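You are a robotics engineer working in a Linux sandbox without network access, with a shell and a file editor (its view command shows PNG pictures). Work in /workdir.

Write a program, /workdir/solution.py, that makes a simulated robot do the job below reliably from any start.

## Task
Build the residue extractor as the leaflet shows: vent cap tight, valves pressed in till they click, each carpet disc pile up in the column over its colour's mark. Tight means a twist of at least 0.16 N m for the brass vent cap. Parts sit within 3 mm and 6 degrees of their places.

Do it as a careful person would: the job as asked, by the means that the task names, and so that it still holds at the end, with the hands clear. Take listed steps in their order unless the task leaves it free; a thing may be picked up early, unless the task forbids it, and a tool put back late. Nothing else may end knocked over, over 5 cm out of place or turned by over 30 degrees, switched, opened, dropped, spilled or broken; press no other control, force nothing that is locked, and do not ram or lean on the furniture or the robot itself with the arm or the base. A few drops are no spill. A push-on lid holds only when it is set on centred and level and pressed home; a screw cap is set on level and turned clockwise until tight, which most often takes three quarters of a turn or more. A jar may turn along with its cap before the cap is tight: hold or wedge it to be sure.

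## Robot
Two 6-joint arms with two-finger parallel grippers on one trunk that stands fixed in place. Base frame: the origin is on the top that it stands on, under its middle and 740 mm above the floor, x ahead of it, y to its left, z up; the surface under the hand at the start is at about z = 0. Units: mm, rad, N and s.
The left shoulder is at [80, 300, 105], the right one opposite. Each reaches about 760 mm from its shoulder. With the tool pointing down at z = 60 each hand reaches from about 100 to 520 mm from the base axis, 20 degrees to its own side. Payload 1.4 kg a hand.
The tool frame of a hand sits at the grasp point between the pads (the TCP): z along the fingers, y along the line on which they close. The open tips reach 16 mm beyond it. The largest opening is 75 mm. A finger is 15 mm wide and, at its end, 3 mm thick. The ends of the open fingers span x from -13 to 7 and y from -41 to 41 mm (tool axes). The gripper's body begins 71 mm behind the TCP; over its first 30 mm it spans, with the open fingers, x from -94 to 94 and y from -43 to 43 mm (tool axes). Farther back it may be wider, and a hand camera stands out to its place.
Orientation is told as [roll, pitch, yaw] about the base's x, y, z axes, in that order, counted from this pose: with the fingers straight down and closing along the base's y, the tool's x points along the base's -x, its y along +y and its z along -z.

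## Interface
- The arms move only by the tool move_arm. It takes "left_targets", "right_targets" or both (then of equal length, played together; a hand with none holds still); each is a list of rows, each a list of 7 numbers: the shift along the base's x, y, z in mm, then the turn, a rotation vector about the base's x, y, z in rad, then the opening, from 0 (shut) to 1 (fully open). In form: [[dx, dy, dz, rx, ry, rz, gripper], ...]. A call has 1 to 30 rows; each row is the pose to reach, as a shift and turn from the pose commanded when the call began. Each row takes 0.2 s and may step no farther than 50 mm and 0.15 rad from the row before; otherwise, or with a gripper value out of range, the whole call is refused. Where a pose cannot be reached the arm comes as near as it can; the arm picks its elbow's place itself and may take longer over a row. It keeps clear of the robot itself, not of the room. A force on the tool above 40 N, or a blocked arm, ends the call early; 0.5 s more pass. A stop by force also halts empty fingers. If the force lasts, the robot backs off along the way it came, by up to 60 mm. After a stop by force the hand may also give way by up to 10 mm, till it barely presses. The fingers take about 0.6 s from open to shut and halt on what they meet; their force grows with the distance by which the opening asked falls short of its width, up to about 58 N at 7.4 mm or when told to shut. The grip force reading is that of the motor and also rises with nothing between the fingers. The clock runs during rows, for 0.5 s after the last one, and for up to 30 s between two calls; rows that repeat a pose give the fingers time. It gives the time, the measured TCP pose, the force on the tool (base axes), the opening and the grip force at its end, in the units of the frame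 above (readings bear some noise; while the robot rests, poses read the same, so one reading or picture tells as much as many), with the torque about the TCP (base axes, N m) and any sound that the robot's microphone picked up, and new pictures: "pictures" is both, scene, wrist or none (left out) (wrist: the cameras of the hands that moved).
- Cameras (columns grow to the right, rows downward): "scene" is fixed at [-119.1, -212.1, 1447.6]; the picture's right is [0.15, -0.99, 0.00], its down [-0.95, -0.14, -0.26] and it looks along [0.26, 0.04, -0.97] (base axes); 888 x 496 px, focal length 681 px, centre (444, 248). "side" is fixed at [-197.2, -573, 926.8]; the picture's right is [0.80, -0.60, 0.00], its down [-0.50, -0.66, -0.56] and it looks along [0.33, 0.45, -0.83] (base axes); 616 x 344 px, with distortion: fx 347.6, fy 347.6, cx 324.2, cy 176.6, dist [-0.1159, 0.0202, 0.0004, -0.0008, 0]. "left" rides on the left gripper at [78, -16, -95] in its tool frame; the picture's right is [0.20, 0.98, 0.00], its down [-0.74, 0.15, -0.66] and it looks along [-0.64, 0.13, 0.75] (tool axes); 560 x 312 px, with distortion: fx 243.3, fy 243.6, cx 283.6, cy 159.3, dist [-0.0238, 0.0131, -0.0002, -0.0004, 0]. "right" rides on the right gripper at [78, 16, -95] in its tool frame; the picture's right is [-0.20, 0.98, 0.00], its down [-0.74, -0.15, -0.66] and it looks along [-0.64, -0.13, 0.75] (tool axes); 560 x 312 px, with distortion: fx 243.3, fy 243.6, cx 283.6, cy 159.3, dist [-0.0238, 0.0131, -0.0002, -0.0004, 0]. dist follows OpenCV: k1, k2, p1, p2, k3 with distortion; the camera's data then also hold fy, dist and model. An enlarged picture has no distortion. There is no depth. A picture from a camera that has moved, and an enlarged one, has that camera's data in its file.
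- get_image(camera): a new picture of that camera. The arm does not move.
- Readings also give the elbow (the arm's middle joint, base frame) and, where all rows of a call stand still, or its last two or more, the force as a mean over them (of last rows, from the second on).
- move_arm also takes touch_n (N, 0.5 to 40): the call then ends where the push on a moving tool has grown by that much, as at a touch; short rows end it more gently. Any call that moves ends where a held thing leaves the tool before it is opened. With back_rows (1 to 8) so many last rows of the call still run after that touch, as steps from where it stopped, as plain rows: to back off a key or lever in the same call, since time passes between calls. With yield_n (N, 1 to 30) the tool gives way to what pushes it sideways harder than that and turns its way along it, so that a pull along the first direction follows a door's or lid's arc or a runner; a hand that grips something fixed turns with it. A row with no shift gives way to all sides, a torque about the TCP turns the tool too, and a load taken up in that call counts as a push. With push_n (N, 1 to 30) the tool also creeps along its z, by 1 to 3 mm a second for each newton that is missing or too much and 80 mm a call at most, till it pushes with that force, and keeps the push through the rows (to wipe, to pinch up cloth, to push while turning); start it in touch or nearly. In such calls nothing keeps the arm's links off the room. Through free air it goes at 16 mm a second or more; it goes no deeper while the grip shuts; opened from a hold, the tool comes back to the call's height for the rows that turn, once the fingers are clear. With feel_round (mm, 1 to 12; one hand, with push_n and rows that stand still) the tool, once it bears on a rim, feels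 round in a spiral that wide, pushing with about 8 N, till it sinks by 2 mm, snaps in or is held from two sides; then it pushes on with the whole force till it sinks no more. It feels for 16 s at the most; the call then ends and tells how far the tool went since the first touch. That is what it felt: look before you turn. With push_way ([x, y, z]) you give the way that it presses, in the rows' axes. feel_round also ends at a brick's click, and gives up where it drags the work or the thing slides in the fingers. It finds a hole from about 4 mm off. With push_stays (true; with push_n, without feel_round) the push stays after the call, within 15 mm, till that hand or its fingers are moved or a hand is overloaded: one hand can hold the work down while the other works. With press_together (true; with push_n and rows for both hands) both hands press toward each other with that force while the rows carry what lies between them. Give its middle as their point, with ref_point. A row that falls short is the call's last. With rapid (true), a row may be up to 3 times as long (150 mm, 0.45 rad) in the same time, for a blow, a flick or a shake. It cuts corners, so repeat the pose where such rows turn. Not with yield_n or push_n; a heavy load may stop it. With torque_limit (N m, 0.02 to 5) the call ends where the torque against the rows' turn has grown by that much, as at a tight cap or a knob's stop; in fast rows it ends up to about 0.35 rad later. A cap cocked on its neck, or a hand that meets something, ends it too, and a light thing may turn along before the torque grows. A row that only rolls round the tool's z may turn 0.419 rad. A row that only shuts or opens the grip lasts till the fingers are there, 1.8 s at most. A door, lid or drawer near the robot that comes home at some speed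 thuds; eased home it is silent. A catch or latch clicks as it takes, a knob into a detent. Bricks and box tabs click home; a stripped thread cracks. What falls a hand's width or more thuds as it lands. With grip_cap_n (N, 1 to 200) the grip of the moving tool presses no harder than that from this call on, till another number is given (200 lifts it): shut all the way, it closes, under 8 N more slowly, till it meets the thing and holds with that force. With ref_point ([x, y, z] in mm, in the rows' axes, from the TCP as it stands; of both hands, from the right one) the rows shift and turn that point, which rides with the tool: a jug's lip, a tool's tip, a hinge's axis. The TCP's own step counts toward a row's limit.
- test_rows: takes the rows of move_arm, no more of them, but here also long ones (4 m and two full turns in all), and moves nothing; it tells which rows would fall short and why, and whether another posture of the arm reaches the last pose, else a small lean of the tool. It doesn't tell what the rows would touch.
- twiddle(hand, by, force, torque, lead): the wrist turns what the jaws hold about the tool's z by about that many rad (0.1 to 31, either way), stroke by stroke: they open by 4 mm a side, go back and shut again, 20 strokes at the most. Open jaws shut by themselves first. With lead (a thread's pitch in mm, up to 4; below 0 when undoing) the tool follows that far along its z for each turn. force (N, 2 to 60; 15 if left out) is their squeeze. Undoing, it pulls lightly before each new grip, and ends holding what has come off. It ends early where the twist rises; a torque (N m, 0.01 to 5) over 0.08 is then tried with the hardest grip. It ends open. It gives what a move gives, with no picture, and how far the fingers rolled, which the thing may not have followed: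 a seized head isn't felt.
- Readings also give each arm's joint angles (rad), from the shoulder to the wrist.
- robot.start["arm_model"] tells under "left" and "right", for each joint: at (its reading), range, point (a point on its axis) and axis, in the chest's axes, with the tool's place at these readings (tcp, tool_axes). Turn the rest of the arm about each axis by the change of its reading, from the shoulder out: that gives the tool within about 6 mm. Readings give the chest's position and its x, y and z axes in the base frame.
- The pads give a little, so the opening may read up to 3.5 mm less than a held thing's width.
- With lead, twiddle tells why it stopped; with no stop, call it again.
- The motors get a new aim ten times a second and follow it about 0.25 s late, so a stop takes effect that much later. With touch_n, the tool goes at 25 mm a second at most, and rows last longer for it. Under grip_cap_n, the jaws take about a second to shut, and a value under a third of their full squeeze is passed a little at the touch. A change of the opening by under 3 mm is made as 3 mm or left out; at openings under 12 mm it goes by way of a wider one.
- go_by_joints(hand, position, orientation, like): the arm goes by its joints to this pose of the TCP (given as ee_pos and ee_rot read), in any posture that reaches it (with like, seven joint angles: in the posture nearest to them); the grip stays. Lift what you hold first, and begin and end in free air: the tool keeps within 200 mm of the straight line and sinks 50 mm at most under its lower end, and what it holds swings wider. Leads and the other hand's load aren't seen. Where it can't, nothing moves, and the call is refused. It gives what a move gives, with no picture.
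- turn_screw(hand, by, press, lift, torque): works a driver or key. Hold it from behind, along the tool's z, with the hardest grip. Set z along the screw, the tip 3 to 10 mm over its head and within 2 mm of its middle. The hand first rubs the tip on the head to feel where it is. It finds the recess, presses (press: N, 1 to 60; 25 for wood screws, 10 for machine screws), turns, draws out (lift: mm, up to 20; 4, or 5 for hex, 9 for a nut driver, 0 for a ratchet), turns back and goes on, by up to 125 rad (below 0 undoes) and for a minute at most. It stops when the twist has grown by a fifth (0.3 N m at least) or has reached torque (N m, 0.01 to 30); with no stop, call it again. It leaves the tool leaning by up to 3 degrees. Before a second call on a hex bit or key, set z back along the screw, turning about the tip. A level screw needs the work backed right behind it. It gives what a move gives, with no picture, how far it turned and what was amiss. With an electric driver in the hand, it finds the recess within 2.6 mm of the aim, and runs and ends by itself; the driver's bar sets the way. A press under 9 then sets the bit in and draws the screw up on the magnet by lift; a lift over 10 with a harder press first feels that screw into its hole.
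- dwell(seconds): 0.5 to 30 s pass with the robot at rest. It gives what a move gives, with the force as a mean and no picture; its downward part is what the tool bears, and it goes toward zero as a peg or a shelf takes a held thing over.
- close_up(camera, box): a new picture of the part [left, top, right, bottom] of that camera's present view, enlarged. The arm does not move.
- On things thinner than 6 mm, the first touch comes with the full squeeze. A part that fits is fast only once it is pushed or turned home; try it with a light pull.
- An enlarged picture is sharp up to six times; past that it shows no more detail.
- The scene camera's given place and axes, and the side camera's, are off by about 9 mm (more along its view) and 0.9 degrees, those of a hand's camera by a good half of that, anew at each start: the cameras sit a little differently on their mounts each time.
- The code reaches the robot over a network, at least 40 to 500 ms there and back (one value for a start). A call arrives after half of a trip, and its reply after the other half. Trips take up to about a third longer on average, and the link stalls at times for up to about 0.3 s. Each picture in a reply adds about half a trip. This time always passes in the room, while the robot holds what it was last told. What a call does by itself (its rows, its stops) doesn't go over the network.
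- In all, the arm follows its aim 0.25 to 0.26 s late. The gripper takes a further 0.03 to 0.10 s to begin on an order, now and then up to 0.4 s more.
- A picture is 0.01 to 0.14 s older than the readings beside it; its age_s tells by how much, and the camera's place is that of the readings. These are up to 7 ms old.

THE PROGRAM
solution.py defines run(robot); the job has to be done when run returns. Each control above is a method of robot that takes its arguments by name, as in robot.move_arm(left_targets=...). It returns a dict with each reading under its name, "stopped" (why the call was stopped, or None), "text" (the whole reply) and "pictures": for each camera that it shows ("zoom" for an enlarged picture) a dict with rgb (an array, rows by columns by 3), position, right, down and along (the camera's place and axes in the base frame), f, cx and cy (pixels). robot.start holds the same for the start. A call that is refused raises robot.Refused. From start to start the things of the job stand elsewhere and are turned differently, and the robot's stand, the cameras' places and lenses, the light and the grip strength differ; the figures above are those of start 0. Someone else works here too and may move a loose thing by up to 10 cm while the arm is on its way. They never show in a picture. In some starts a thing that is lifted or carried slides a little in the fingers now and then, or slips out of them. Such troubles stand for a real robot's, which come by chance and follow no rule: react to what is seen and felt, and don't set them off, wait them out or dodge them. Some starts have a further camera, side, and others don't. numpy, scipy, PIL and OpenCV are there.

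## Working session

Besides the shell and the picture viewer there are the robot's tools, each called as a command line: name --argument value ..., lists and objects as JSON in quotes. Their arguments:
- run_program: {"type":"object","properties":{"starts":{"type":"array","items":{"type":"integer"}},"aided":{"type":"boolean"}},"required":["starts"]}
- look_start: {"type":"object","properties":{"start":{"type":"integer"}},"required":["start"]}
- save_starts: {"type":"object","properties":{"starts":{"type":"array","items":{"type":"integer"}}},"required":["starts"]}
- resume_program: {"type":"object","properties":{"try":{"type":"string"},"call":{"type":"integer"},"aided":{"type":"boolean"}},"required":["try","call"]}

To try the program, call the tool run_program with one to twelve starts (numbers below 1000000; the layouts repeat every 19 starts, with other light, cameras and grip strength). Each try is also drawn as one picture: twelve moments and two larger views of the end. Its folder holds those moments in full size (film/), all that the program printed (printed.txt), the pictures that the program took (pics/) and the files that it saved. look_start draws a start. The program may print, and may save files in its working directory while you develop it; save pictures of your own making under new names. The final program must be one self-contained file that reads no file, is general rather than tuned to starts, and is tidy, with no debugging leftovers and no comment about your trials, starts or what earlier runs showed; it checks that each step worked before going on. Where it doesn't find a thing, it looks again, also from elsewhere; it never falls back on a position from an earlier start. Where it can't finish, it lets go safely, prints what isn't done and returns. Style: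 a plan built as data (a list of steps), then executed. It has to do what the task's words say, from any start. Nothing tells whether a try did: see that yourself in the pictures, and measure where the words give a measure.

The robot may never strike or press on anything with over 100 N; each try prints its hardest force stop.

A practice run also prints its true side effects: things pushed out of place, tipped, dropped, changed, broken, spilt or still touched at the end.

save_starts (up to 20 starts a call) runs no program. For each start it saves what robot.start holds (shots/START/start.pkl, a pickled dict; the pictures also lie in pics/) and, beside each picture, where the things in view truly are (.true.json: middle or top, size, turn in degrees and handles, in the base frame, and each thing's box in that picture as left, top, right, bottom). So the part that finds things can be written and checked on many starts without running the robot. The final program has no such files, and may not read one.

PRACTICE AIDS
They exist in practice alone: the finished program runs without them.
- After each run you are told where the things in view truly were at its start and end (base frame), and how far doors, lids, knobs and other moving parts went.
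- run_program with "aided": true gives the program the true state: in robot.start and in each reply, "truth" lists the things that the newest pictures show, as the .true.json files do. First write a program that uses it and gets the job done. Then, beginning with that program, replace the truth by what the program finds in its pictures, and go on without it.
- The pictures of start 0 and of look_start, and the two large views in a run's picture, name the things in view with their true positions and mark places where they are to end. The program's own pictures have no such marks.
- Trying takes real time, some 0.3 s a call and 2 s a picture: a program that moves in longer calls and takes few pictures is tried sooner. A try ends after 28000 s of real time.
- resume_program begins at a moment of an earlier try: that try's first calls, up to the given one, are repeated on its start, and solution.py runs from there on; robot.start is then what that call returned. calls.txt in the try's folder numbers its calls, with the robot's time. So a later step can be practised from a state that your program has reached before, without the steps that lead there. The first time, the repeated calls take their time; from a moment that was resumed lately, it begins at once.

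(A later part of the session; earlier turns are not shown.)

```bash
cd /workdir; cat src/p7_hand.py src/p8_planner.py src/p9_cell.py
```

```text
# ------------------------------------------------------------ driving an arm

class Trouble(Exception):
    """A step that did not go as it should."""


class Hand:
    """One arm with its gripper and camera.

    The joints stick and trail their aim. So the aim leads each joint by its
    friction band while it moves, and returns to the band's middle at rest.
    """

    BAND = np.array([0.009, 0.018, 0.019, 0.02, 0.019, 0.014])
    SCATTER = np.array([2.5, 4.0, 3.5, 2.2, 2.0, 2.0]) / 1000
    STIFFNESS = np.array([80.0, 80.0, 80.0, 10.0, 10.0, 10.0]) * 1000

    def __init__(self, cell, name):
        self.cell, self.name, self.side = cell, name, SIDES[name]
        start = cell.robot.start
        self.wrist = Wrist(cell.filter, self.side, self.read_joints(start))
        self.camera = Node(cell.filter, camera_pose(start["pictures"][name]),
                           [4.5] * 3 + [0.005] * 3, self.wrist, (0, 0, 0))
        self.lens = View(start["pictures"][name], self.camera)
        self.leads = np.array([-self.BAND, self.BAND])
        self.aim, self.squeeze = None, None
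        self.load, self.load_width = None, 0.0
        self.read(start)
        self.grip = self.opening

    def read_joints(self, reply):
        """Joint angles, from their coarse readings sharpened by the tool's pose."""
        a, b, _, c, d, e, f = reply[self.name + "_joint angles"]
        joints = np.array([-self.side * a, b, c, d, -self.side * (e - np.pi / 2), -self.side * f])
        axes = Rotation.from_euler("xyz", reply[self.name + "_ee_rot"]).as_matrix() @ FINGERS_DOWN
        told, pose = frame(reply[self.name + "_ee_pos"], axes), tool_pose(self.side, joints)
        weights = np.repeat([0.006, 1.0], 3)
        slopes = joint_twists(self.side, joints, pose[:3, 3]) * weights[:, None]
        miss = twist_between(pose, told, pose[:3, 3]) * weights
        return joints + np.linalg.solve(slopes.T @ slopes + np.eye(6), slopes.T @ miss)

    def read(self, reply):
        self.wrist.read(self.read_joints(reply))
        self.opening = float(reply[self.name + "_opening"])

    @property
    def pose(self):
        return self.wrist.pose

    @property
    def joints(self):
        return self.wrist.angles

    @property
    def rest_aim(self):
        return self.wrist.joints + self.leads.mean(0)

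    def take_aim(self):
        """Tells the arm to stay where it is, after which its aim is known."""
        self.aim = self.rest_aim
        pose = tool_pose(self.side, self.aim)
        angles = Rotation.from_matrix(pose[:3, :3] @ FINGERS_DOWN).as_euler("xyz")
        self.cell.call("go_by_joints", hand=self.name, position=pose[:3, 3].tolist(),
                       orientation=angles.tolist())

    def send(self, aims, **options):
        """Runs through the joint aims, a row each, split where a row is too long."""
        if self.aim is None:
            self.take_aim()
        stops, last = [], tool_pose(self.side, self.aim)
        for start, end in zip([self.aim, *aims], aims):
            for count in itertools.count(1):
                part = [start + (end - start) * (i + 1) / count for i in range(count)]
                poses = [tool_pose(self.side, aim) for aim in part]
                steps = np.array([twist_between(a, b, a[:3, 3]) for a, b in zip([last, *poses], poses)])
                if norm(steps[:, :3], axis=1).max() < 48 and norm(steps[:, 3:], axis=1).max() < 0.145:
                    break
            stops, last = stops + list(zip(part, poses)), poses[-1]
        if self.squeeze:
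            options["grip_cap_n"] = self.squeeze
        for first in range(0, len(stops), 30):
            batch, origin = stops[first:first + 30], tool_pose(self.side, self.aim)
            rows = [[*twist_between(origin, pose, origin[:3, 3]).tolist(), min(1.0, self.grip / FULL_OPENING)]
                    for _, pose in batch]
            reply = self.cell.call("move_arm", **{self.name + "_targets": rows}, **options)
            self.aim = batch[-1][0]
            if reply["stopped"]:
                self.aim = self.wrist.joints
                raise Trouble(f"the {self.name} arm was stopped: {reply['stopped']}")
        return reply

    def bias(self, joints, force, point=(0, 0, 0)):
        """The shift of the aim that makes a point in the tool frame push with a force."""
        place = carry(tool_pose(self.side, joints), point)
        return joint_twists(self.side, joints, place)[:3].T @ force / self.STIFFNESS

    def glide(self, path, hold=3, free=True, force=None, point=(0, 0, 0), relax=True):
        """Follows true joint angles and comes to rest at the last of them."""
        path = [self.wrist.reading_for(joints) for joints in path]
        aims, way, last = [], np.zeros(6), self.wrist.joints
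        for joints in path:
            moving = np.abs(joints - last) > 0.0008
            way, last = np.where(moving, np.sign(joints - last), way), np.where(moving, joints, last)
            aims.append(joints + self.leads.mean(0) + way * (self.leads[1] - self.leads[0]) / 2)
        aims += [aims[-1]] * (hold - 1) + [path[-1] + self.leads.mean(0)] * relax
        if force is not None:
            aims = [aim + self.bias(aim, force, point) for aim in aims]
        reply = self.send(aims)
        if free and hold >= 3:
            miss = np.clip(self.wrist.joints - path[-1], -0.008, 0.008)
            self.leads -= 0.45 * miss * np.array([way < 0, way > 0])
            self.leads = np.clip(self.leads, self.BAND * [[-1.9], [0.2]], self.BAND * [[-0.2], [1.9]])
        return reply

    def line(self, target, step=8.0):
        """Joint angles along the straight line to a tool pose."""
        start = self.pose
        twists = spaced(np.zeros(6), twist_between(start, target, start[:3, 3]), [step] * 3 + [step / 120] * 3)
        path = solve_joints(self.side, np.array([nudged(start, twist, start[:3, 3]) for twist in twists]))
        if joint_room(path).min() < 0:
            raise Trouble(f"the {self.name} arm cannot keep to a straight line")
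        return path

    def small_step(self, point, twist, tolerances):
        """The joint change for a small twist about a point; it moves as few joints
        as it can, since each one that comes unstuck lands a little off."""
        slopes = joint_twists(self.side, self.joints, point) / np.array(tolerances)[:, None]
        wanted, best = twist / tolerances, (math.inf, None)
        for used in map(np.array, itertools.product((0, 1), repeat=6)):
            part = slopes * used
            change = np.linalg.solve(part.T @ part + np.eye(6) * 30, part.T @ wanted)
            cost = np.sum((part @ change - wanted) ** 2) + np.sum((part * self.SCATTER) ** 2)
            best = min(best, (cost + 30 * change @ change, change), key=lambda item: item[0])
        return best[1]

    def set_fingers(self, opening, squeeze=None):
        self.grip, self.squeeze = opening, squeeze or self.squeeze
        if self.aim is None:
            self.take_aim()
        return self.send([self.aim] * 2)
# ---------------------------------------------------------------- planning

class Space:
    """What one arm has to keep clear of."""

    def __init__(self, cell, hand, without=()):
        self.side = hand.side
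        self.solids = Solids.join([STAND] + [thing.solids for thing in cell.things
                                             if thing not in without and thing is not hand.load])
        other = cell.other(hand)
        self.other = arm_balls(other.side, other.joints, other.opening)

    def clearance(self, joints, opening, load=None, limit=25.0, floor=True):
        """Room around the arm, with a load given as balls in the tool frame."""
        frames = joint_frames(self.side, joints)
        fingers = carry_balls(frames[-1], finger_balls(round(opening)))
        palm, links = carry_balls(frames[-1], palm_balls(self.side)), link_balls(frames)
        groups = [fingers, palm, links[4:]] + ([] if load is None else [carry_balls(frames[-1], load)])
        room = min(limit, ball_gap(np.vstack([palm[::3], links[3:]]), self.other) - 25,
                   ball_gap(palm, links[:5]))
        for balls in groups:
            if floor or balls is palm:
                room = min(room, (balls[:, 2] - balls[:, 3]).min())
            if room > 0:
                room = self.solids.clearance(balls, room)
        return room

    def route(self, start, goal, opening, load=None):
        """Joint waypoints from start to goal, well clear of everything, or None."""
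        ends = [(tool_pose(self.side, joints)[:3, 3], self.clearance(joints, opening, load))
                for joints in (start, goal)]

        @lru_cache(maxsize=None)
        def is_clear(a, b, margin):
            for joints in spaced(a, b, (0.03, 0.035, 0.04, 0.06, 0.08, 0.15)):
                place = tool_pose(self.side, joints)[:3, 3]
                need = min(margin, *(room - 2 + 0.15 * norm(place - end) for end, room in ends))
                if joint_room(joints) < 0 or self.clearance(joints, opening, load, margin) < need:
                    return False
            return True

        def raised(joints):
            yield joints
            for lift in (0.12, 0.25, 0.45, 0.7):
                yield joints - np.eye(6)[1] * lift
                yield np.clip(joints + lift * np.array([0, -1.2, 0.5, 0.2, 0, 0]), JOINT_LOW + 0.1, JOINT_HIGH - 0.1)

        routes = [[start, a, b, goal] for a in raised(start) for b in raised(goal)]
        routes += [[start, a, np.r_[a[0], FOLDED[1:]], np.r_[b[0], FOLDED[1:]], b, goal]
                   for _, a, b, _ in routes]
        routes.sort(key=lambda way: norm(np.diff(way, axis=0) * [1, 1, 1, 0.6, 0.6, 0.4], axis=1).sum())
        for margin in (24.0, 10.0):
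            for way in routes:
                legs = [(tuple(a), tuple(b)) for a, b in zip(way, way[1:]) if norm(b - a) > 1e-6]
                if all(is_clear(a, b, margin) for a, b in sorted(legs, key=lambda leg: math.dist(*leg))):
                    return [np.array(b) for _, b in legs]
        return None


FOLDED = np.array([0.0, -0.55, 2.15, 0.9, 0.0, 0.0])


@dataclass(frozen=True)
class Hold:
    """A place on a part where the pads can bear, about an axis along its z."""
    width: float
    span: tuple
    heights: tuple
    leans: range
    depths: tuple = (12.5, 9.0)
    at: tuple = (0, 0)
    turns: tuple = (0,)
    cost: float = 0.0


ALL_ROUND = tuple(range(0, 360, 15))
HOLDS = {
    "cap": [Hold(27.4, (0, 15), (10,), range(-56, 180, 8))],
    "vial": [Hold(22, (0, 56), (50, 45), range(-56, 100, 8))],
    "valve": [Hold(19, (11, 34), (27, 23), range(-96, 140, 8))],
    "column": [Hold(28.8, (54.6, CUP_RIM), (60.5,), range(-96, 140, 8))],
    "disc": [Hold(19.5, (0, 13), (10, 7), range(-176, 180, 8), (13.5, 11.5))],
    "rack": [Hold(5.6, (30, 61.7), (53,), range(-32, 48, 8), (9.0,), turns=(90,)),
             Hold(26.8, (30, 61.7), (53,), range(-32, 48, 8), (9.0,), cost=0.6)],
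    "lid": [Hold(27.6, (13.5, 27.7), (22, 24), range(-32, 48, 8), (12.5, 10.5))],
}


@dataclass
class Grip:
    """The tool's pose in the frame of the part that it holds."""
    pose: np.ndarray
    width: float
    cost: float = 0.0

    @property
    def lean(self):
        return math.atan2(-self.pose[2, 0], -self.pose[2, 2])


def pad_contact(tool, hold):
    """The length of the held axis that lies on the pads, allowing for a miss."""
    heights = np.arange(*hold.span, 0.5)
    x, _, z = carry(inverse(tool), np.c_[np.tile(hold.at, (len(heights), 1)), heights]).T
    return min(0.5 * np.sum((z + dz < FINGER_TIP) & (z + dz > -8) & (x + dx < FINGER_FRONT)
                            & (x + dx > np.maximum(finger_back(z + dz), -13)))
               for dx, dz in ((1.2, 0), (-1.2, 0), (0, 1.2)))


@lru_cache(maxsize=None)
def grips_of(kind):
    grips, solids = [], SHAPES[kind].solids
    for hold in HOLDS[kind]:
        for height, lean, depth, spin in itertools.product(hold.heights, hold.leans, hold.depths, hold.turns):
            pad = (max(-3, (FINGER_FRONT + finger_back(depth)) / 2), 0, depth)
            tool = (frame((*hold.at, height)) @ turn(2, math.radians(spin)) @ turn(1, -math.radians(lean))
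                    @ frame(axes=FINGERS_DOWN) @ inverse(frame(pad)))
            body = np.vstack([finger_balls(round(hold.width + 8)), palm_balls(1), palm_balls(-1)])
            contact = pad_contact(tool, hold)
            if contact >= 3.5 and solids.clearance(carry_balls(tool, body)) > 1:
                grips.append(Grip(tool, hold.width, hold.cost + 0.08 * max(0, 12 - contact)))
    return grips


def symmetries(kind):
    return np.array([turn(2, math.radians(a)) for a in ((0, 180) if kind in ("rack", "lid") else ALL_ROUND)])


def posture_cost(joints):
    room = joint_room(joints)
    cost = (8 * np.maximum(0, 0.3 - room) ** 2 + 0.25 * joints[..., 4] ** 2 + 0.06 * joints[..., 5] ** 2
            + 2 * np.maximum(0, 0.9 - joints[..., 2]) ** 2)
    return np.where(room > 0.08, cost, math.inf)


@dataclass
class Stance:
    """The tool at a part, the offset from which it comes in, and the fingers' opening."""
    cost: float = math.inf
    pose: np.ndarray = None
    offset: np.ndarray = None
    opening: float = 0.0


class Berth:
    """The ways in which one arm can hold a part at one pose, and come straight off it."""

    def __init__(self, space, kind, pose, grips, rise, gaps, spins=None):
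        self.space, self.grips, self.rise, self.gaps = space, grips, rise, gaps
        spins = symmetries(kind) if spins is None else spins
        self.tools = pose @ spins @ np.array([grip.pose for grip in grips])[:, None]
        self.joints = solve_joints(space.side, self.tools)
        above = solve_joints(space.side, shifted(self.tools, UP * rise))
        self.rough = np.maximum(posture_cost(self.joints), posture_cost(above))
        for index, grip in enumerate(grips):
            tips = finger_balls(round(grip.width + 2 * gaps[-1]))[:20]
            for balls, least in ((tips, 0.8), (palm_balls(space.side), 2.0)):
                lowest = (self.tools[index, :, 2, :3] @ balls[:, :3].T - balls[:, 3]).min(1)
                self.rough[index, lowest + self.tools[index, :, 2, 3] < least] = math.inf
        self.rough[np.abs(above - self.joints).max(-1) > 1.0] = math.inf
        self.found = {}

    def stance(self, index):
        if index not in self.found:
            best = Stance()
            for spin in np.argsort(self.rough[index]):
                if self.rough[index, spin] >= best.cost - 0.15:
                    break
                for rank, gap in enumerate(self.gaps):
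                    opening = self.grips[index].width + 2 * gap
                    cost = self.rough[index, spin] + 0.5 * rank + self.crowding(self.tools[index, spin], opening)
                    if cost < best.cost:
                        best = Stance(cost, self.tools[index, spin], UP * self.rise, opening)
                    if best.cost < self.rough[index, spin] + 0.5 * (rank + 1):
                        break
            self.found[index] = best
        return self.found[index]

    def crowding(self, tool, opening):
        room = 9.0
        for height in (0, *spaced([0], [self.rise], 12)[:, 0]):
            joints = solve_joints(self.space.side, shifted(tool, UP * height))
            room = self.space.clearance(joints, opening, limit=room, floor=False)
            if not room > 0.8:
                return math.inf
        return 3.0 * (1 - room / 9) ** 2


def best_carry(source, target, bound=math.inf):
    """The cheapest grip that suits both berths: cost, grip and the two stances."""
    best = (bound, None, None, None)
    rough = source.rough.min(1) + target.rough.min(1) + [grip.cost for grip in source.grips]
    for index in np.argsort(rough):
        if not rough[index] < best[0] - 0.2:
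            break
        grip = source.grips[index]
        cost = grip.cost + target.stance(index).cost
        if cost + source.rough[index].min() < best[0]:
            cost += source.stance(index).cost
            if cost < best[0]:
                best = (cost, grip, source.stance(index), target.stance(index))
    return best
# -------------------------------------------------------------- the work cell

LEAST_SUPPORT = {"vial": 0.35, "base": 0.4}


class Thing(Node):
    """A part or a fixture on the table."""

    def __init__(self, estimator, kind, pose, sigmas, colour=None):
        self.kind, self.shape, self.colour = kind, SHAPES[kind], colour
        super().__init__(estimator, pose, sigmas, None, self.shape.middle)

    @property
    def solids(self):
        return self.shape.solids.moved(self.pose)


class Cell:
    """The robot, its cameras and what is known of the things around it."""

    def __init__(self, robot):
        self.robot, self.filter, self.things = robot, Filter(), []
        self.hands = [Hand(self, name) for name in SIDES]
        self.lenses = {}
        for name, picture in robot.start["pictures"].items():
            if name not in SIDES:
                camera = Node(self.filter, camera_pose(picture), [7, 7, 10] + [0.012] * 3)
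                self.lenses[name] = View(picture, camera)

    def other(self, hand):
        return self.hands[1 - self.hands.index(hand)]

    def call(self, name, **arguments):
        try:
            reply = getattr(self.robot, name)(**arguments)
        except self.robot.Refused as refusal:
            raise Trouble(f"{name} was refused: {refusal}") from None
        for hand in self.hands:
            if hand.name + "_ee_pos" in reply:
                hand.read(reply)
        return reply

    def zoom(self, name, lens, points, margin=0.0, most=5.0):
        """A picture enlarged to hold the points and a margin (mm) around them."""
        pixels = np.clip(lens.project(points)[0], 0, lens.size)
        pad = margin * lens.scale(np.mean(points, 0))
        share = np.clip(((np.ptp(pixels, axis=0) + 2 * pad) / lens.size).max(), 1 / most, 1)
        half = lens.size * share / 2
        middle = np.clip((pixels.min(0) + pixels.max(0)) / 2, half, lens.size - half)
        box = np.clip(np.r_[middle - half, middle + half], 0, np.tile(lens.size, 2))
        if share > 0.85:
            return View(self.call("get_image", camera=name)["pictures"][name], lens.camera)
        return View(self.call("close_up", camera=name, box=box.tolist())["pictures"]["zoom"], lens.camera)

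    def blockers(self, view, thing):
        """The solids that may stand between a camera and a thing."""
        groups = [STAND] + [other.solids.grown(0.3) for other in self.things if other is not thing]
        for hand in self.hands:
            if hand.camera is view.camera:
                opening = round(max(hand.opening, hand.load_width), 1)
                groups.append(finger_shape(opening).solids.moved(hand.pose).grown(0.7))
            else:
                groups.append(ball_solids(arm_balls(hand.side, hand.joints, hand.opening)))
        return Solids.join(groups)

    def fit(self, view, thing, loosen=None):
        pivot = thing.centre
        prior = self.filter.relation(thing, view.camera, pivot)[1]
        return fit_shape(view, thing.shape, thing.pose, prior, self.blockers(view, thing))

    def observe(self, view, thing):
        """Fits a thing in a view; a convincing fit is taken into the filter."""
        fit = self.fit(view, thing)
        if fit.support < LEAST_SUPPORT.get(thing.kind, 0.45) or fit.count < 25 or fit.surprise > 45:
            return False
        self.filter.absorb(thing, view.camera, thing.shape, fit)
        return True

    def find_fingers(self, hand, view):
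        """Corrects the mount of a hand's camera by where it sees the fingers."""
        shape = finger_shape(round(hand.opening, 1))
        prior = self.filter.relation(hand.wrist, hand.camera, carry(hand.pose, shape.middle))[1]
        fit = fit_shape(view, shape, hand.pose, prior, Solids.join([]))
        if fit.support > 0.6:
            self.filter.absorb(hand.wrist, hand.camera, shape, fit)
        return fit.support > 0.6

    def travel(self, hand, goal, opening=None):
        """Takes the arm through free air to the given joint angles."""
        load = hand.load and carry_balls(hand.load.local, hand.load.shape.balls)
        width = hand.opening if hand.load else max(hand.opening, opening or 0)
        way = Space(self, hand).route(hand.joints, goal, width, load)
        if way is None:
            raise Trouble(f"no free path for the {hand.name} arm")
        if opening is not None:
            hand.grip = opening
        path = [hand.joints]
        for joints in way:
            path += list(spaced(path[-1], joints, 0.11))
            path.insert(-1, joints + 0.25 * (path[-2] - joints))
        hand.glide(path[1:] or [goal])
```

```bash
cd /workdir; cat dev/d0.py dev/e0.py solution.py dev/sh.py dev/u.py dev/build.py
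```

```text
import pickle,cv2,numpy as np,glob,time,json
import S
from S import *
from u import load,sheet
np.set_printoptions(suppress=True,linewidth=200,precision=2)
def pic(p): return {**p,'rgb':cv2.imdecode(p['rgb'],1)[:,:,::-1]} if p['rgb'].ndim!=3 else p
NONE=Solids.join([])
def draw(v,items,scale=1,im=None):
    if im is None: im=cv2.resize(np.ascontiguousarray(v.image[:,:,::-1]),None,fx=scale,fy=scale,interpolation=cv2.INTER_CUBIC)
    for it in items:
        sh,T=it[:2]; col=it[2] if len(it)>2 else (0,0,255); bl=it[3] if len(it)>3 else NONE
        for p in Trace(v,sh,T,bl,4/scale**.5,2000).pixels: cv2.circle(im,tuple(np.round(((p+.5)*scale-.5)*16).astype(int)),7,col,-1,cv2.LINE_AA,4)
    return im
def label(im,s,y=16,col=(0,255,255)):
    cv2.putText(im,s,(4,y),0,.5,(0,0,0),3); cv2.putText(im,s,(4,y),0,.5,col,1); return im
def readpose(r,h): return frame(r[h+'_ee_pos'],Rotation.from_euler('xyz',r[h+'_ee_rot']).as_matrix()@FINGERS_DOWN)
def truthpose(t):
    n=t['name'].split()[-1]; c=np.array(t['centre']); R=turn(2,np.radians(t['yaw']))
    if n=='valve' or t['tilt']: R=R@turn(1,np.radians(t['tilt']))
    return n,frame(c)@R@frame([0,0,-t['size'][2]/2])

class Tap:
    """dev-only robot proxy: logs calls, and draws every fit"""
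    def __init__(s,robot):
        s.r=robot; s.start=robot.start; s.Refused=robot.Refused; s.n=0; s.t=0; s.log=[('start',{},s.pack(robot.start))]; s.truth=robot.start.get('truth')
        global TAP; TAP=s; import os; os.makedirs('dbg',exist_ok=True); s.out=open('out.txt','w',buffering=1); s.k=0
    def pack(s,r):
        r=dict(r); r['pictures']={c:{**p,'rgb':cv2.imencode('.png',p['rgb'][:,:,::-1])[1]} for c,p in r.get('pictures',{}).items()}; return r
    def __getattr__(s,m):
        def f(**k):
            r=getattr(s.r,m)(**k); s.n+=1; s.t=r.get('time_s',s.t); s.log.append((m,k,s.pack(r))); s.last=r
            if r.get('truth'): s.truth=r['truth']
            ex=[l for l in r['text'].split('\n') if not l.startswith(('left','right','time_s','chest'))] if m not in('close_up','get_image') else []
            if r['stopped'] or ex: say('  !',m,r['stopped'],ex)
            return r
        return f
    def dump(s): pickle.dump(s.log,open('log.pkl','wb'))
TAP=None
def say(*a):
    s=' '.join(f'{x:.2f}' if isinstance(x,float) else str(x) for x in a)
    if TAP: print(f'[{TAP.n} {TAP.t:.0f}s]',s,file=TAP.out)
    else: print(s)
_fit=S.Cell.fit
def fit(self,view,thing,*a,**k):
    f=_fit(self,view,thing,*a,**k)
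    if not hasattr(view,'dbg'): view.dbg=None; view.lab=0; view.n=TAP.n if TAP else 0
    if f.count and TAP:
        view.dbg=draw(view,[(thing.shape,f.pose,(0,0,255) if f.support>.45 else (255,0,0),self.blockers(view,thing))],1.3,view.dbg); view.lab+=1
        label(view.dbg,f'{view.n} {thing.kind} {f.support:.2f} s{f.surprise:.0f}',16*view.lab); cv2.imwrite(f'dbg/{view.n:04d}.jpg',view.dbg)
    if f.count: say('    fit',thing.kind,f'sup {f.support:.2f} n {f.count} sur {f.surprise:.0f} f {view.focal:.0f}',(f.twist*[1,1,1,57.3,57.3,57.3]).round(1))
    return f
S.Cell.fit=fit
from d0 import *
import d0
def setup(robot):
    tap=Tap(robot); c=Cell(tap)
    def add(k,p,s): t=Thing(c.filter,k,p,s); c.things.append(t); return t
    c.add=add
    add('base',frame([289.8,-109.8,0])@turn(2,-np.pi/2),[1,1,.1,.001,.001,.01]); add('cap',frame([468,124.6,0]),[3,3,.2,.005,.005,.1]); add('plate',frame([319,157.6,0]),[2,2,.1,.001,.001,.02])
    for t in json.load(open(glob.glob('/workdir/shots/0/pics/*scene.true.json')[0]))['things']:
        th=add(*truthpose(t),[1,1,.3,.005,.005,.02] if t['tilt']!=27 else [2,2,2,.3,.3,.3]); th.colour=t['name'].split()[0]
    return tap,c
def of(c,k): return [t for t in c.things if t.kind==k]
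def look(c,h,things,pts=None,margin=8):
    if pts is None: pts=np.vstack([carry(t.pose,t.shape.balls[:,:3]) for t in things if t.shape.radius<50] or [carry(things[0].pose,things[0].shape.balls[:,:3])])
    v=c.zoom(h.name,h.lens,pts,margin)
    return [c.observe(v,t) for t in things]
def aimed(h,p,pitch,spin=0):
    az=math.atan2(p[1]-300*h.side,p[0]-60); return frame(p)@turn(2,az)@turn(1,-math.radians(pitch))@turn(2,math.radians(spin))@frame(axes=FINGERS_DOWN)
def calib(c):
    for h in c.hands:
        c.find_fingers(h,h.lens)
        s=h.side
        for p,pitch,spin in (([400,-110+s*150,170],35,0),([330,-110+s*120,150],25,-40*s),([420,-110+s*200,150],35,40*s)):
            c.travel(h,solve_joints(s,aimed(h,np.array(p),pitch,spin)))
            v=c.zoom(h.name,h.lens,np.array([[0,0,0.]]),1e4); c.find_fingers(h,v)
            for t in c.things[:5]:
                if t.shape.radius>50: c.observe(v,t)
        c.find_fingers(h,c.zoom(h.name,h.lens,carry(h.pose,[[0,45,15],[0,-45,15],[0,0,-20]])))
        park(c,h)
def park(c,h): c.travel(h,np.r_[h.side*.6,FOLDED[1:]])
def trim(c,h,point,twist,tol=(.4,.4,1.2,.02,.02,.06)):
    dq=h.small_step(point,twist,np.array(tol)); say('   trim',twist[:3].round(1),np.degrees(twist[3:]).round(1),(dq*1000).round(0))
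    if dq.any(): h.glide([h.joints+dq])
def miss(t,goal,round_=True):
    p=t.pose; tip=p[:3,3]
    if round_: return tip,np.r_[goal[:3,3]-tip,rotation_vector(swing(p[:3,2],goal[:3,2]))]
    return tip,twist_between(p,goal,tip)
def level(t):
    p=t.pose
    if t.kind not in('rack','lid') and abs(p[2,2])<.97: p=p@turn(2,math.atan2(p[2,1],p[2,0]))
    return p
def plan(c,t,goal,rise,hands=None,wo=()):
    best=(math.inf,)
    for h in hands or c.hands:
        sp=Space(c,h,[t]); sp.other=arm_balls(-h.side,np.r_[-h.side*.6,FOLDED[1:]],75); g=grips_of(t.kind)
        if t.kind=='cap' and goal[2,3]>50: g=[x for x in g if abs(x.lean)<.01]
        r=best_carry(Berth(sp,t.kind,level(t),g,40,(8,4)),Berth(sp,t.kind,goal,g,rise,(5,2.5)))
        if r[1]: say('plan',h.name,r[0],'lean',math.degrees(r[1].lean),r[1].pose[:3,3].round(1))
        if r[0]<best[0]: best=(r[0],h,*r[1:])
    return best[1:]
def pick(c,h,t,grip,st,squeeze=20):
    c.travel(h,solve_joints(h.side,shifted(st.pose,st.offset)),st.opening); p0=t.pose
    def target():
        if t.kind in('rack','lid'): return t.pose@inverse(p0)@st.pose
        return nudged(st.pose,np.r_[t.centre-carry(p0,t.middle),rotation_vector(swing(p0[:3,2],t.pose[:3,2]))],carry(p0,t.middle))
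    look(c,h,[t]); h.glide(h.line(target())); look(c,h,[t],carry(h.pose,[[0,20,25],[0,-20,25],[0,0,-5]]) if t.shape.radius>50 else None)
    e=twist_between(h.pose,target(),h.pose[:3,3]); say('at grasp',e[:3])
    if norm(e[:3])>1.2: trim(c,h,h.pose[:3,3],e,(.8,.8,.8,.03,.03,.03))
    r=h.set_fingers(0,squeeze); say('closed',h.opening,r[h.name+'_finger_force'],'local',(inverse(h.pose)@t.pose)[:3,3]-inverse(grip.pose)[:3,3])
    h.load,h.load_width=t,grip.width; t.put(t.pose,[1.2,1.5,1.2,.03,.05,.03],h.wrist)
    h.glide(h.line(shifted(h.pose,st.offset)),hold=1); say('lifted',h.opening)
def release(c,h,t,opening,parent,offset=UP*35):
    h.set_fingers(opening); h.load,h.load_width=None,0; t.put(t.pose,[1.5,1.5,4,.04,.04,.02],parent)
    h.glide(h.line(shifted(h.pose,offset)),hold=2)
def truth(tap,k):
    for t in tap.truth or []:
        if k in t['name']: say('   truth',t['name'],t['centre'],t['yaw'],t['tilt'])
def checkpoint(c,name):
    r=c.robot; c.robot=None; a=c.__dict__.pop('add',None); pickle.dump(c,open(f'cp_{name}.pkl','wb')); c.robot=r; say('CHECKPOINT',name,r.n)
def resume(robot,run,name):
    tap=Tap(robot); c=pickle.load(open(f'/workdir/runs/{run}/cp_{name}.pkl','rb')); c.robot=tap; return tap,c
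def rd(c,h):
    r=[x for m,k,x in c.robot.log if h.name+'_force' in x][-1]; return np.array(r[h.name+'_force']),np.array(r[h.name+'_moment'])
def seatpose(t,par,local):
    g=par.pose@local
    if t.kind in('rack','lid') and g[:3,0]@t.pose[:3,0]<0: g=g@turn(2,np.pi)
    return g
def servo(c,h,t,par,local,marks,height=3,first=14):
    """local: pose of the part at the entry, in the parent's frame"""
    rnd=t.kind not in('rack','lid')
    def pts(): return np.vstack([carry(t.pose,t.shape.balls[:,:3]),carry(par.pose@local,[[0,0,-15],[15,15,0],[-15,-15,0]])])
    if first:
        look(c,h,marks+[t],margin=1e4)
        if rnd: look(c,h,[t]+marks[-1:],pts(),3)
        tip,e=miss(t,shifted(seatpose(t,par,local),UP*height),rnd); say('hover miss',e[:3],np.degrees(e[3:]),'local',t.local[:3,3],np.degrees(rotation_vector(t.local[:3,:3])))
        h.glide(h.line(nudged(h.pose,e,tip)))
    for i in range(4):
        look(c,h,marks+[t],pts(),14)
        tip,e=miss(t,shifted(seatpose(t,par,local),UP*height),rnd); say('miss',e[:3],np.degrees(e[3:]))
        if norm(e[:2])<.55 and abs(e[2])<2 and norm(e[3:])<(.03 if rnd else .02) and (rnd or abs(e[5])<.006): break
        trim(c,h,tip,e,(.4,.4,1.2,.02,.02,.06) if rnd else (.4,.4,1.2,.01,.01,.004))
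def down(c,h,t,par,local,depth,rnd=True):
    tip,e=miss(t,shifted(seatpose(t,par,local),-UP*min(depth,4)),rnd); e[3:]=0; e[:2]=0
    dq=h.small_step(tip,e,np.array([.3,.3,1,.03,.03,.06] if rnd else (.4,.4,1.2,.01,.01,.004))); h.glide(spaced(h.joints,h.joints+dq,.006),free=False)
    say('entered',(t.pose[:3,3]-seatpose(t,par,local)[:3,3]),*rd(c,h),(dq*1000).round())
    if depth>4:
        tip,e=miss(t,shifted(seatpose(t,par,local),-UP*depth),rnd); h.glide(h.line(nudged(h.pose,e,tip),4),free=False)
        say('down',(t.pose[:3,3]-seatpose(t,par,local)[:3,3]),*rd(c,h))
def bring(c,t,par,local,depth,marks,hands=None,rise=14,squeeze=20):
    say('=====',t.kind,t.centre); h,g,s0,s1=plan(c,t,shifted(par.pose@local,-UP*depth),depth+rise,hands)
    if norm(c.other(h).joints[1:]-FOLDED[1:])>.2: park(c,c.other(h))
    pick(c,h,t,g,s0,squeeze); c.travel(h,solve_joints(h.side,shifted(s1.pose,s1.offset)))
    servo(c,h,t,par,local,marks); return h,s1
def put(c,t,par,local,depth,marks,over=2,hands=None,squeeze=20):
    h,s1=bring(c,t,par,local,depth,marks,hands,squeeze=squeeze); down(c,h,t,par,local,depth+over,t.shape.radius<50)
    release(c,h,t,s1.opening,par,UP*min(35,depth+14)); look(c,h,marks+[t],margin=25); say('seated',(inverse(par.pose@local)@t.pose)[:3,3],(inverse(par.pose@local)@t.pose)[:3,2]); truth(c.robot,t.kind)
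    h.glide(h.line(shifted(h.pose,UP*15)),hold=1) if t.kind!='disc' and t.kind!='column' else 0
    return h
import sys,traceback,os; sys.path.insert(0,'/workdir/dev')
from e0 import *
def captest(c,squeeze):
    L,h=c.hands; B=c.things[0]; cap=of(c,'cap')[0]
    goal=frame([388,-135,0]); _,g,s0,s1=plan(c,cap,goal,40,[L]); pick(c,L,cap,g,s0); c.travel(L,solve_joints(L.side,shifted(s1.pose,s1.offset)))
    look(c,L,[B,cap],margin=60); tip,e=miss(cap,shifted(goal,-UP*1)); L.glide(L.line(nudged(L.pose,e,tip)),free=False); release(c,L,cap,s1.opening,None); look(c,L,[cap])
    loc=frame(STUB); bring(c,cap,B,loc,6,[B],[h],squeeze=squeeze); down(c,h,cap,B,loc,10); grip=inverse(cap.pose)@h.pose; total=0; tight=0
    def at(q6):
        T=cap.pose@grip if not h.load else B.pose@frame([140,0,(inverse(B.pose)@cap.pose)[2,3]])@grip
        T=frame(T[:3,3],T[:3,:3]); piv=carry(B.pose,STUB); T=nudged(T,np.r_[0,0,0,rotation_vector(swing(T[:3,2],-UP))],T[:3,3])
        P=np.array([nudged(T,np.array([0,0,0,0,0,a]),piv) for a in np.arange(0,6.283,.03)]); Q=solve_joints(h.side,P)
        return np.array([Q[np.nanargmin(abs(Q[:,5]-a))] for a in q6])
    for s in range(9):
        while h.joints[5]<1.6 and tight<4:
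            q0=h.joints[5]; r=h.glide(at(spaced([q0],[min(1.75,q0+(.45 if total>11 else 3.5))],.13)[:,0]),free=False,force=-UP*3,relax=False,hold=2); total+=h.joints[5]-q0
            lag=(h.aim-h.wrist.joints); say('turn',total,'lag',(lag*1000).round(),*rd(c,h),h.opening)
            tight+=lag[5]>.04
        h.set_fingers(42); h.load,h.load_width=None,0; cap.put(B.pose@frame([140,0,82]),[.3,.3,3,.01,.01,.01],B); look(c,h,[B,cap],margin=20); say('cap',(inverse(B.pose)@cap.pose)[:3,3],(inverse(B.pose)@cap.pose)[:3,2])
        if tight>=4: break
        h.glide(at(spaced([h.joints[5]],[-1.7],.13)[:,0])); say('regrip miss',(inverse(cap.pose@grip)@h.pose)[:3,3],cap.pose[:3,3]-(h.pose@inverse(grip))[:3,3])
        h.set_fingers(0,squeeze); h.load,h.load_width=cap,27.4; cap.put(cap.pose,[1,1,1,.01,.01,.01],h.wrist)
def press(c,t,lid):
    h=c.hands[1]; top=carry(t.pose,[0,0,34]); pt=np.array([5.5,0,15.5]); T=aimed(h,top,16)@frame(-pt)
    if norm(c.other(h).joints[1:]-FOLDED[1:])>.2: park(c,c.other(h))
    c.travel(h,solve_joints(h.side,shifted(T,UP*20)),8); look(c,h,[lid,t],margin=40)
    T=aimed(h,carry(t.pose,[0,0,34]),16)@frame(-pt); h.glide(h.line(shifted(T,UP*2))); look(c,h,[lid,t],margin=30); say('over',carry(inverse(t.pose)@h.pose,pt),'valve',(inverse(lid.pose)@t.pose)[:3,3])
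    q=solve_joints(h.side,shifted(T,-UP*1))
    for F in (4,8,12,16,20,25,30):
        r=h.glide([q],free=False,force=-UP*F,point=pt,relax=False,hold=2); say('press',F,carry(inverse(t.pose)@h.pose,pt),*rd(c,h),((h.aim-h.wrist.joints)*1000).round())
        if 'click' in r['text']: break
    h.glide(h.line(shifted(h.pose,UP*20)),free=False); t.put(t.pose,[1,1,4,.03,.03,.01],lid); look(c,h,[lid,t],margin=30); say('valve',(inverse(lid.pose)@t.pose)[:3,3],(inverse(lid.pose)@t.pose)[:3,2]); truth(c.robot,'valve')
def run(robot):
    tap,c=setup(robot); n=int(os.getcwd().split('start')[-1])//19
    try:
        for p,y in (([156,97,9.5],-82),([254,38,9.5],-170)): c.add('valve',frame(p)@turn(2,np.radians(y))@turn(1,np.pi/2)@frame([0,0,-17]),[3,3,.3,.01,.01,.15])
        L,R=c.hands; B=c.things[0]; calib(c); checkpoint(c,'calib')
        if n==0: captest(c,15)
        if n==1:
            rack=of(c,'rack')[0]; put(c,rack,B,frame([0,0,TANK_RIM]),TANK_RIM-DECK,[B],squeeze=40); checkpoint(c,'rack')
            for x,t in zip(STATIONS,of(c,'vial')): put(c,t,rack,frame([x,0,RACK_RIM]),14,[B,rack],over=0); checkpoint(c,f'vial{x}')
        if n>=2:
            lid=of(c,'lid')[0]; put(c,lid,B,frame([0,0,TANK_RIM]),8,[B],squeeze=40); checkpoint(c,'lid')
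            v=of(c,'valve')[0]; put(c,v,lid,frame([-20,0,PORT_TOP]),9,[B,lid],hands=[c.hands[n%2]]); checkpoint(c,'valve'); press(c,v,lid); checkpoint(c,'pressed')
            k=of(c,'column')[2]; put(c,k,v,frame([0,0,34]),13,[lid,v]); checkpoint(c,'column')
            d=of(c,'disc')[2]; put(c,d,k,frame([0,0,CUP_RIM]),3,[lid,k],over=1,squeeze=10); checkpoint(c,'disc')
    except Exception: say(traceback.format_exc())
    finally: tap.dump()
import sys,cv2,glob
from u import sheet
run=glob.glob(f'/workdir/runs/{sys.argv[1]}*')[0] if '/' not in sys.argv[1] else sys.argv[1]; n=int(sys.argv[2])
sheet([cv2.resize(cv2.imread(f'{run}/dbg/{int(i):04d}.jpg'),(728,406)) for i in sys.argv[3:]],n,'a',w=min(728,1600//n))
import pickle,cv2,numpy as np,glob
def load(run):
    L=pickle.load(open(f'/workdir/runs/{run}/log.pkl','rb'))
    return L
def img(p): return cv2.imdecode(p['rgb'],1) if p['rgb'].ndim!=3 else np.ascontiguousarray(p['rgb'][:,:,::-1])
def sheet(ims,n,name='a',w=None):
    if w: ims=[cv2.resize(i,(w,int(round(w*ims[0].shape[0]/ims[0].shape[1]))),interpolation=cv2.INTER_AREA if w<i.shape[1] else cv2.INTER_CUBIC) for i in ims]
    ims=list(ims)+[np.zeros_like(ims[0])]*(-len(ims)%n)
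    cv2.imwrite(f'/workdir/v/{name}.png',np.vstack([np.hstack(ims[i:i+n]) for i in range(0,len(ims),n)]))
import glob,sys
def source(upto=99): return '\n\n'.join(open(f).read() for f in sorted(glob.glob('/workdir/src/p*.py')) if int(f.split('/p')[-1].split('_')[0])<=upto)
if __name__=='__main__':
    open('/workdir/dev/S.py','w').write(source())
    if len(sys.argv)>1: open('/workdir/solution.py','w').write(source())
```

```bash
cd /workdir; grep -v "fit \|truth" runs/011_start57/out.txt | cut -c1-200 | sed -n 1,70p; cd dev; python sh.py /workdir/runs/011_start38 2 67 73 82 105
```

```text
[18 35s] CHECKPOINT calib 18
[18 35s] ===== lid [ 451.43 -269.85   25.01]
[18 35s] plan right 0.39 lean 8.00 [-3.2  0.  32.2]
[22 42s] at grasp [-0.81 -1.06 -0.33]
[22 42s]    trim [-0.8 -1.1 -0.3] [-0.1 -0.1  0.1] [  0.   0.   0.   0.   6. -14.]
[24 47s] closed 27.80 34.60 local [-0.27 -0.21  0.32]
[25 49s] lifted 27.80
[28 57s] hover miss [ 5.25  2.81 -1.92] [ 1.14 -2.39  0.04] local [ 0.5   0.31 33.24] [   0.79 -172.14    0.94]
[30 59s] miss [3.28 0.8  1.95] [ 0.01 -1.24  0.06]
[30 59s]    trim [3.3 0.8 2. ] [ 0.  -1.2  0.1] [  0.  -7.   0. -10.   8.   0.]
[32 62s] miss [-1.7   1.98  2.98] [ 0.19 -0.21  0.12]
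[32 62s]    trim [-1.7  2.   3. ] [ 0.2 -0.2  0.1] [  0. -10.   0.   0. -12.   0.]
[34 64s] miss [-0.08  0.14  2.02] [-0.52 -0.46  0.03]
[34 64s]    trim [-0.1  0.1  2. ] [-0.5 -0.5  0. ] [ 0. -6.  0.  0.  0.  0.]
[36 66s] miss [0.03 0.37 1.95] [-0.56 -0.45  0.03]
[37 69s] entered [-0.4  -0.4  -2.04] [-1.2 -0.2 -1.5] [0.01 0.   0.04] [ 0. 15.  0.  0.  0.  0.]
[38 70s] down [-0.27  0.66 -7.03] [1.  1.4 2.9] [ 0.    0.12 -0.01]
[41 74s] seated [-0.14 -0.07 -7.81] [0.01 0.   1.  ]
[42 76s] CHECKPOINT lid 42
[42 76s] ===== valve [179. -35.  10.]
[42 76s] plan right 0.52 lean -56.00 [ 9.9  0.  30.7]
[46 85s] at grasp [-0.6   0.37 -1.18]
[46 85s]    trim [-0.6  0.4 -1.2] [0.2 0.3 0.1] [-12.   0.   0.   0. -24.   0.]
[48 90s] closed 18.20 17.30 local [-0.29 -0.42  0.24]
[49 92s] lifted 18.20
[53 100s] hover miss [ -3.54  -2.74 -13.11] [-0.6  -0.39 -0.  ] local [-20.73  -0.24  26.88] [-158.44    0.91  -85.06]
[55 103s] miss [-1.01 -1.1   2.81] [-0.83 -0.56 -0.  ]
[55 103s]    trim [-1.  -1.1  2.8] [-0.8 -0.6 -0. ] [  0. -19.   0.  10.  -6. -24.]
[57 106s] miss [-0.74 -1.38 -3.23] [-1.73 -0.57 -0.  ]
[57 106s]    trim [-0.7 -1.4 -3.2] [-1.7 -0.6 -0. ] [ 0. 13.  0. 12. -3. -3.]
[59 108s] miss [-0.18  0.03 -1.55] [-1.2  -0.97 -0.  ]
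[60 112s] entered [ 0.63 -0.26 -1.5 ] [-1.  -0.8 -0.5] [-0.03  0.06 -0.02] [ 0. 42.  0.  0.  0. 39.]
[61 114s] down [ 1.26 -1.12 -1.63] [-3.7  0.2  3.8] [-0.01  0.11 -0.03]
[64 117s] seated [ 0.57  0.29 -1.55] [-0.01  0.02  1.  ]
[65 119s] CHECKPOINT valve 65
[70 132s] over [-0.24  0.03 37.36] valve [-19.58   0.17  39.78]
[71 133s] press 4 [-3.57 -4.57 30.51] [2.  0.8 7.6] [0.05 0.04 0.03] [  0.  11.  20. -16.  15.   2.]
[72 135s] press 8 [-3.93 -4.31 30.47] [-1.2 -0.7  3.9] [0.02 0.01 0.  ] [-1. 24. -0.  6. -0. -9.]
[73 136s] press 12 [-5.27 -6.83 29.45] [-2.1 -1.8  5.8] [ 0.03 -0.03 -0.01] [-5. 35. 13. 14.  1.  3.]
[74 137s] press 16 [-6.14 -6.72 29.63] [ 1.7 -0.1  8.6] [ 0.11 -0.02  0.01] [ 6. 29. 29. 41. 10. -7.]
[75 138s] press 20 [-6.86 -8.35 28.85] [ 0.3  0.5 12.1] [ 0.1  -0.08  0.08] [-5. 43. 41. 58. 10.  3.]
[76 140s] press 25 [-13.2  -15.22  27.3 ] [ 0.6  0.3 15.1] [ 0.04 -0.1  -0.06] [ 6. 58. 55. 54.  6. -6.]
[77 141s]   ! move_arm None ['heard: thud']
[77 141s] press 30 [-31.27 -39.08   1.52] [-0.3  0.6  1.9] [ 0.06 -0.06 -0.02] [-5. 14. 12. 19.  0. -4.]
[79 143s] valve [-19.58   0.17  39.78] [-0.01  0.03  1.  ]
[79 143s] CHECKPOINT pressed 79
[79 143s] ===== column [222.    36.    33.75]
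[79 143s] plan left 0.00 lean 40.00 [-7.7  0.  65.8]
[79 143s] plan right 0.00 lean 32.00 [-6.8  0.  66.8]
[84 156s] at grasp [ 2.45 -1.55  2.72]
[84 156s]    trim [ 2.5 -1.5  2.7] [-0.4 -0.4  0.3] [  0.  -5.   0. -11.  -7.   0.]
[86 161s] closed 28.20 16.40 local [ 0.12  2.23 -0.39]
[87 163s] lifted 28.20
[90 168s] hover miss [  0.41   0.25 -13.06] [-0.52  1.01 -0.01] local [37.36  1.31 55.4 ] [117.83 -90.36 -42.49]
[92 171s] miss [-3.27 -2.55  9.61] [-1.83  0.06 -0.05]
[92 171s]    trim [-3.3 -2.6  9.6] [-1.8  0.1 -0.1] [  0. -20.   0.  -5.  18.   0.]
[94 173s] miss [-1.24  1.17 -0.8 ] [0.03 0.27 0.  ]
[94 173s]    trim [-1.2  1.2 -0.8] [0.  0.3 0. ] [ 0.  0.  0.  6.  0. -7.]
[96 176s] miss [0.07 0.4  0.44] [-0.13 -0.21 -0.01]
[97 178s] entered [ 0.46 -0.48 -0.34] [-0.6  2.6 -1.7] [-0.01  0.01 -0.03] [ 0. 13.  0.  2.  0.  0.]
[98 180s] down [ -1.49   2.21 -22.05] [ 0.1  0.4 -0.6] [0.03 0.02 0.03]
[101 184s] seated [ -1.28   1.6  -37.43] [ 0.02 -0.03  1.  ]
[101 184s] CHECKPOINT column 101
[101 184s] ===== disc [ 454.  -411.     6.8]
[101 184s] plan right 2.07 lean 16.00 [-4.1  0.  22.9]
[106 197s] at grasp [ 1.42 -1.96 -1.63]
[106 197s]    trim [ 1.4 -2.  -1.6] [ 0.  -0.1 -0.1] [  0.   0.   8. -18.   9.   0.]
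[108 202s] closed 19.80 9.90 local [-0.62 -0.31  0.04]
[109 204s] lifted 19.80
[112 209s] hover miss [ 3.07  0.6  -7.52] [-0.18 -2.21 -0.08] local [ 4.21 -0.2  23.75] [  62.99 -152.07   -9.27]
```

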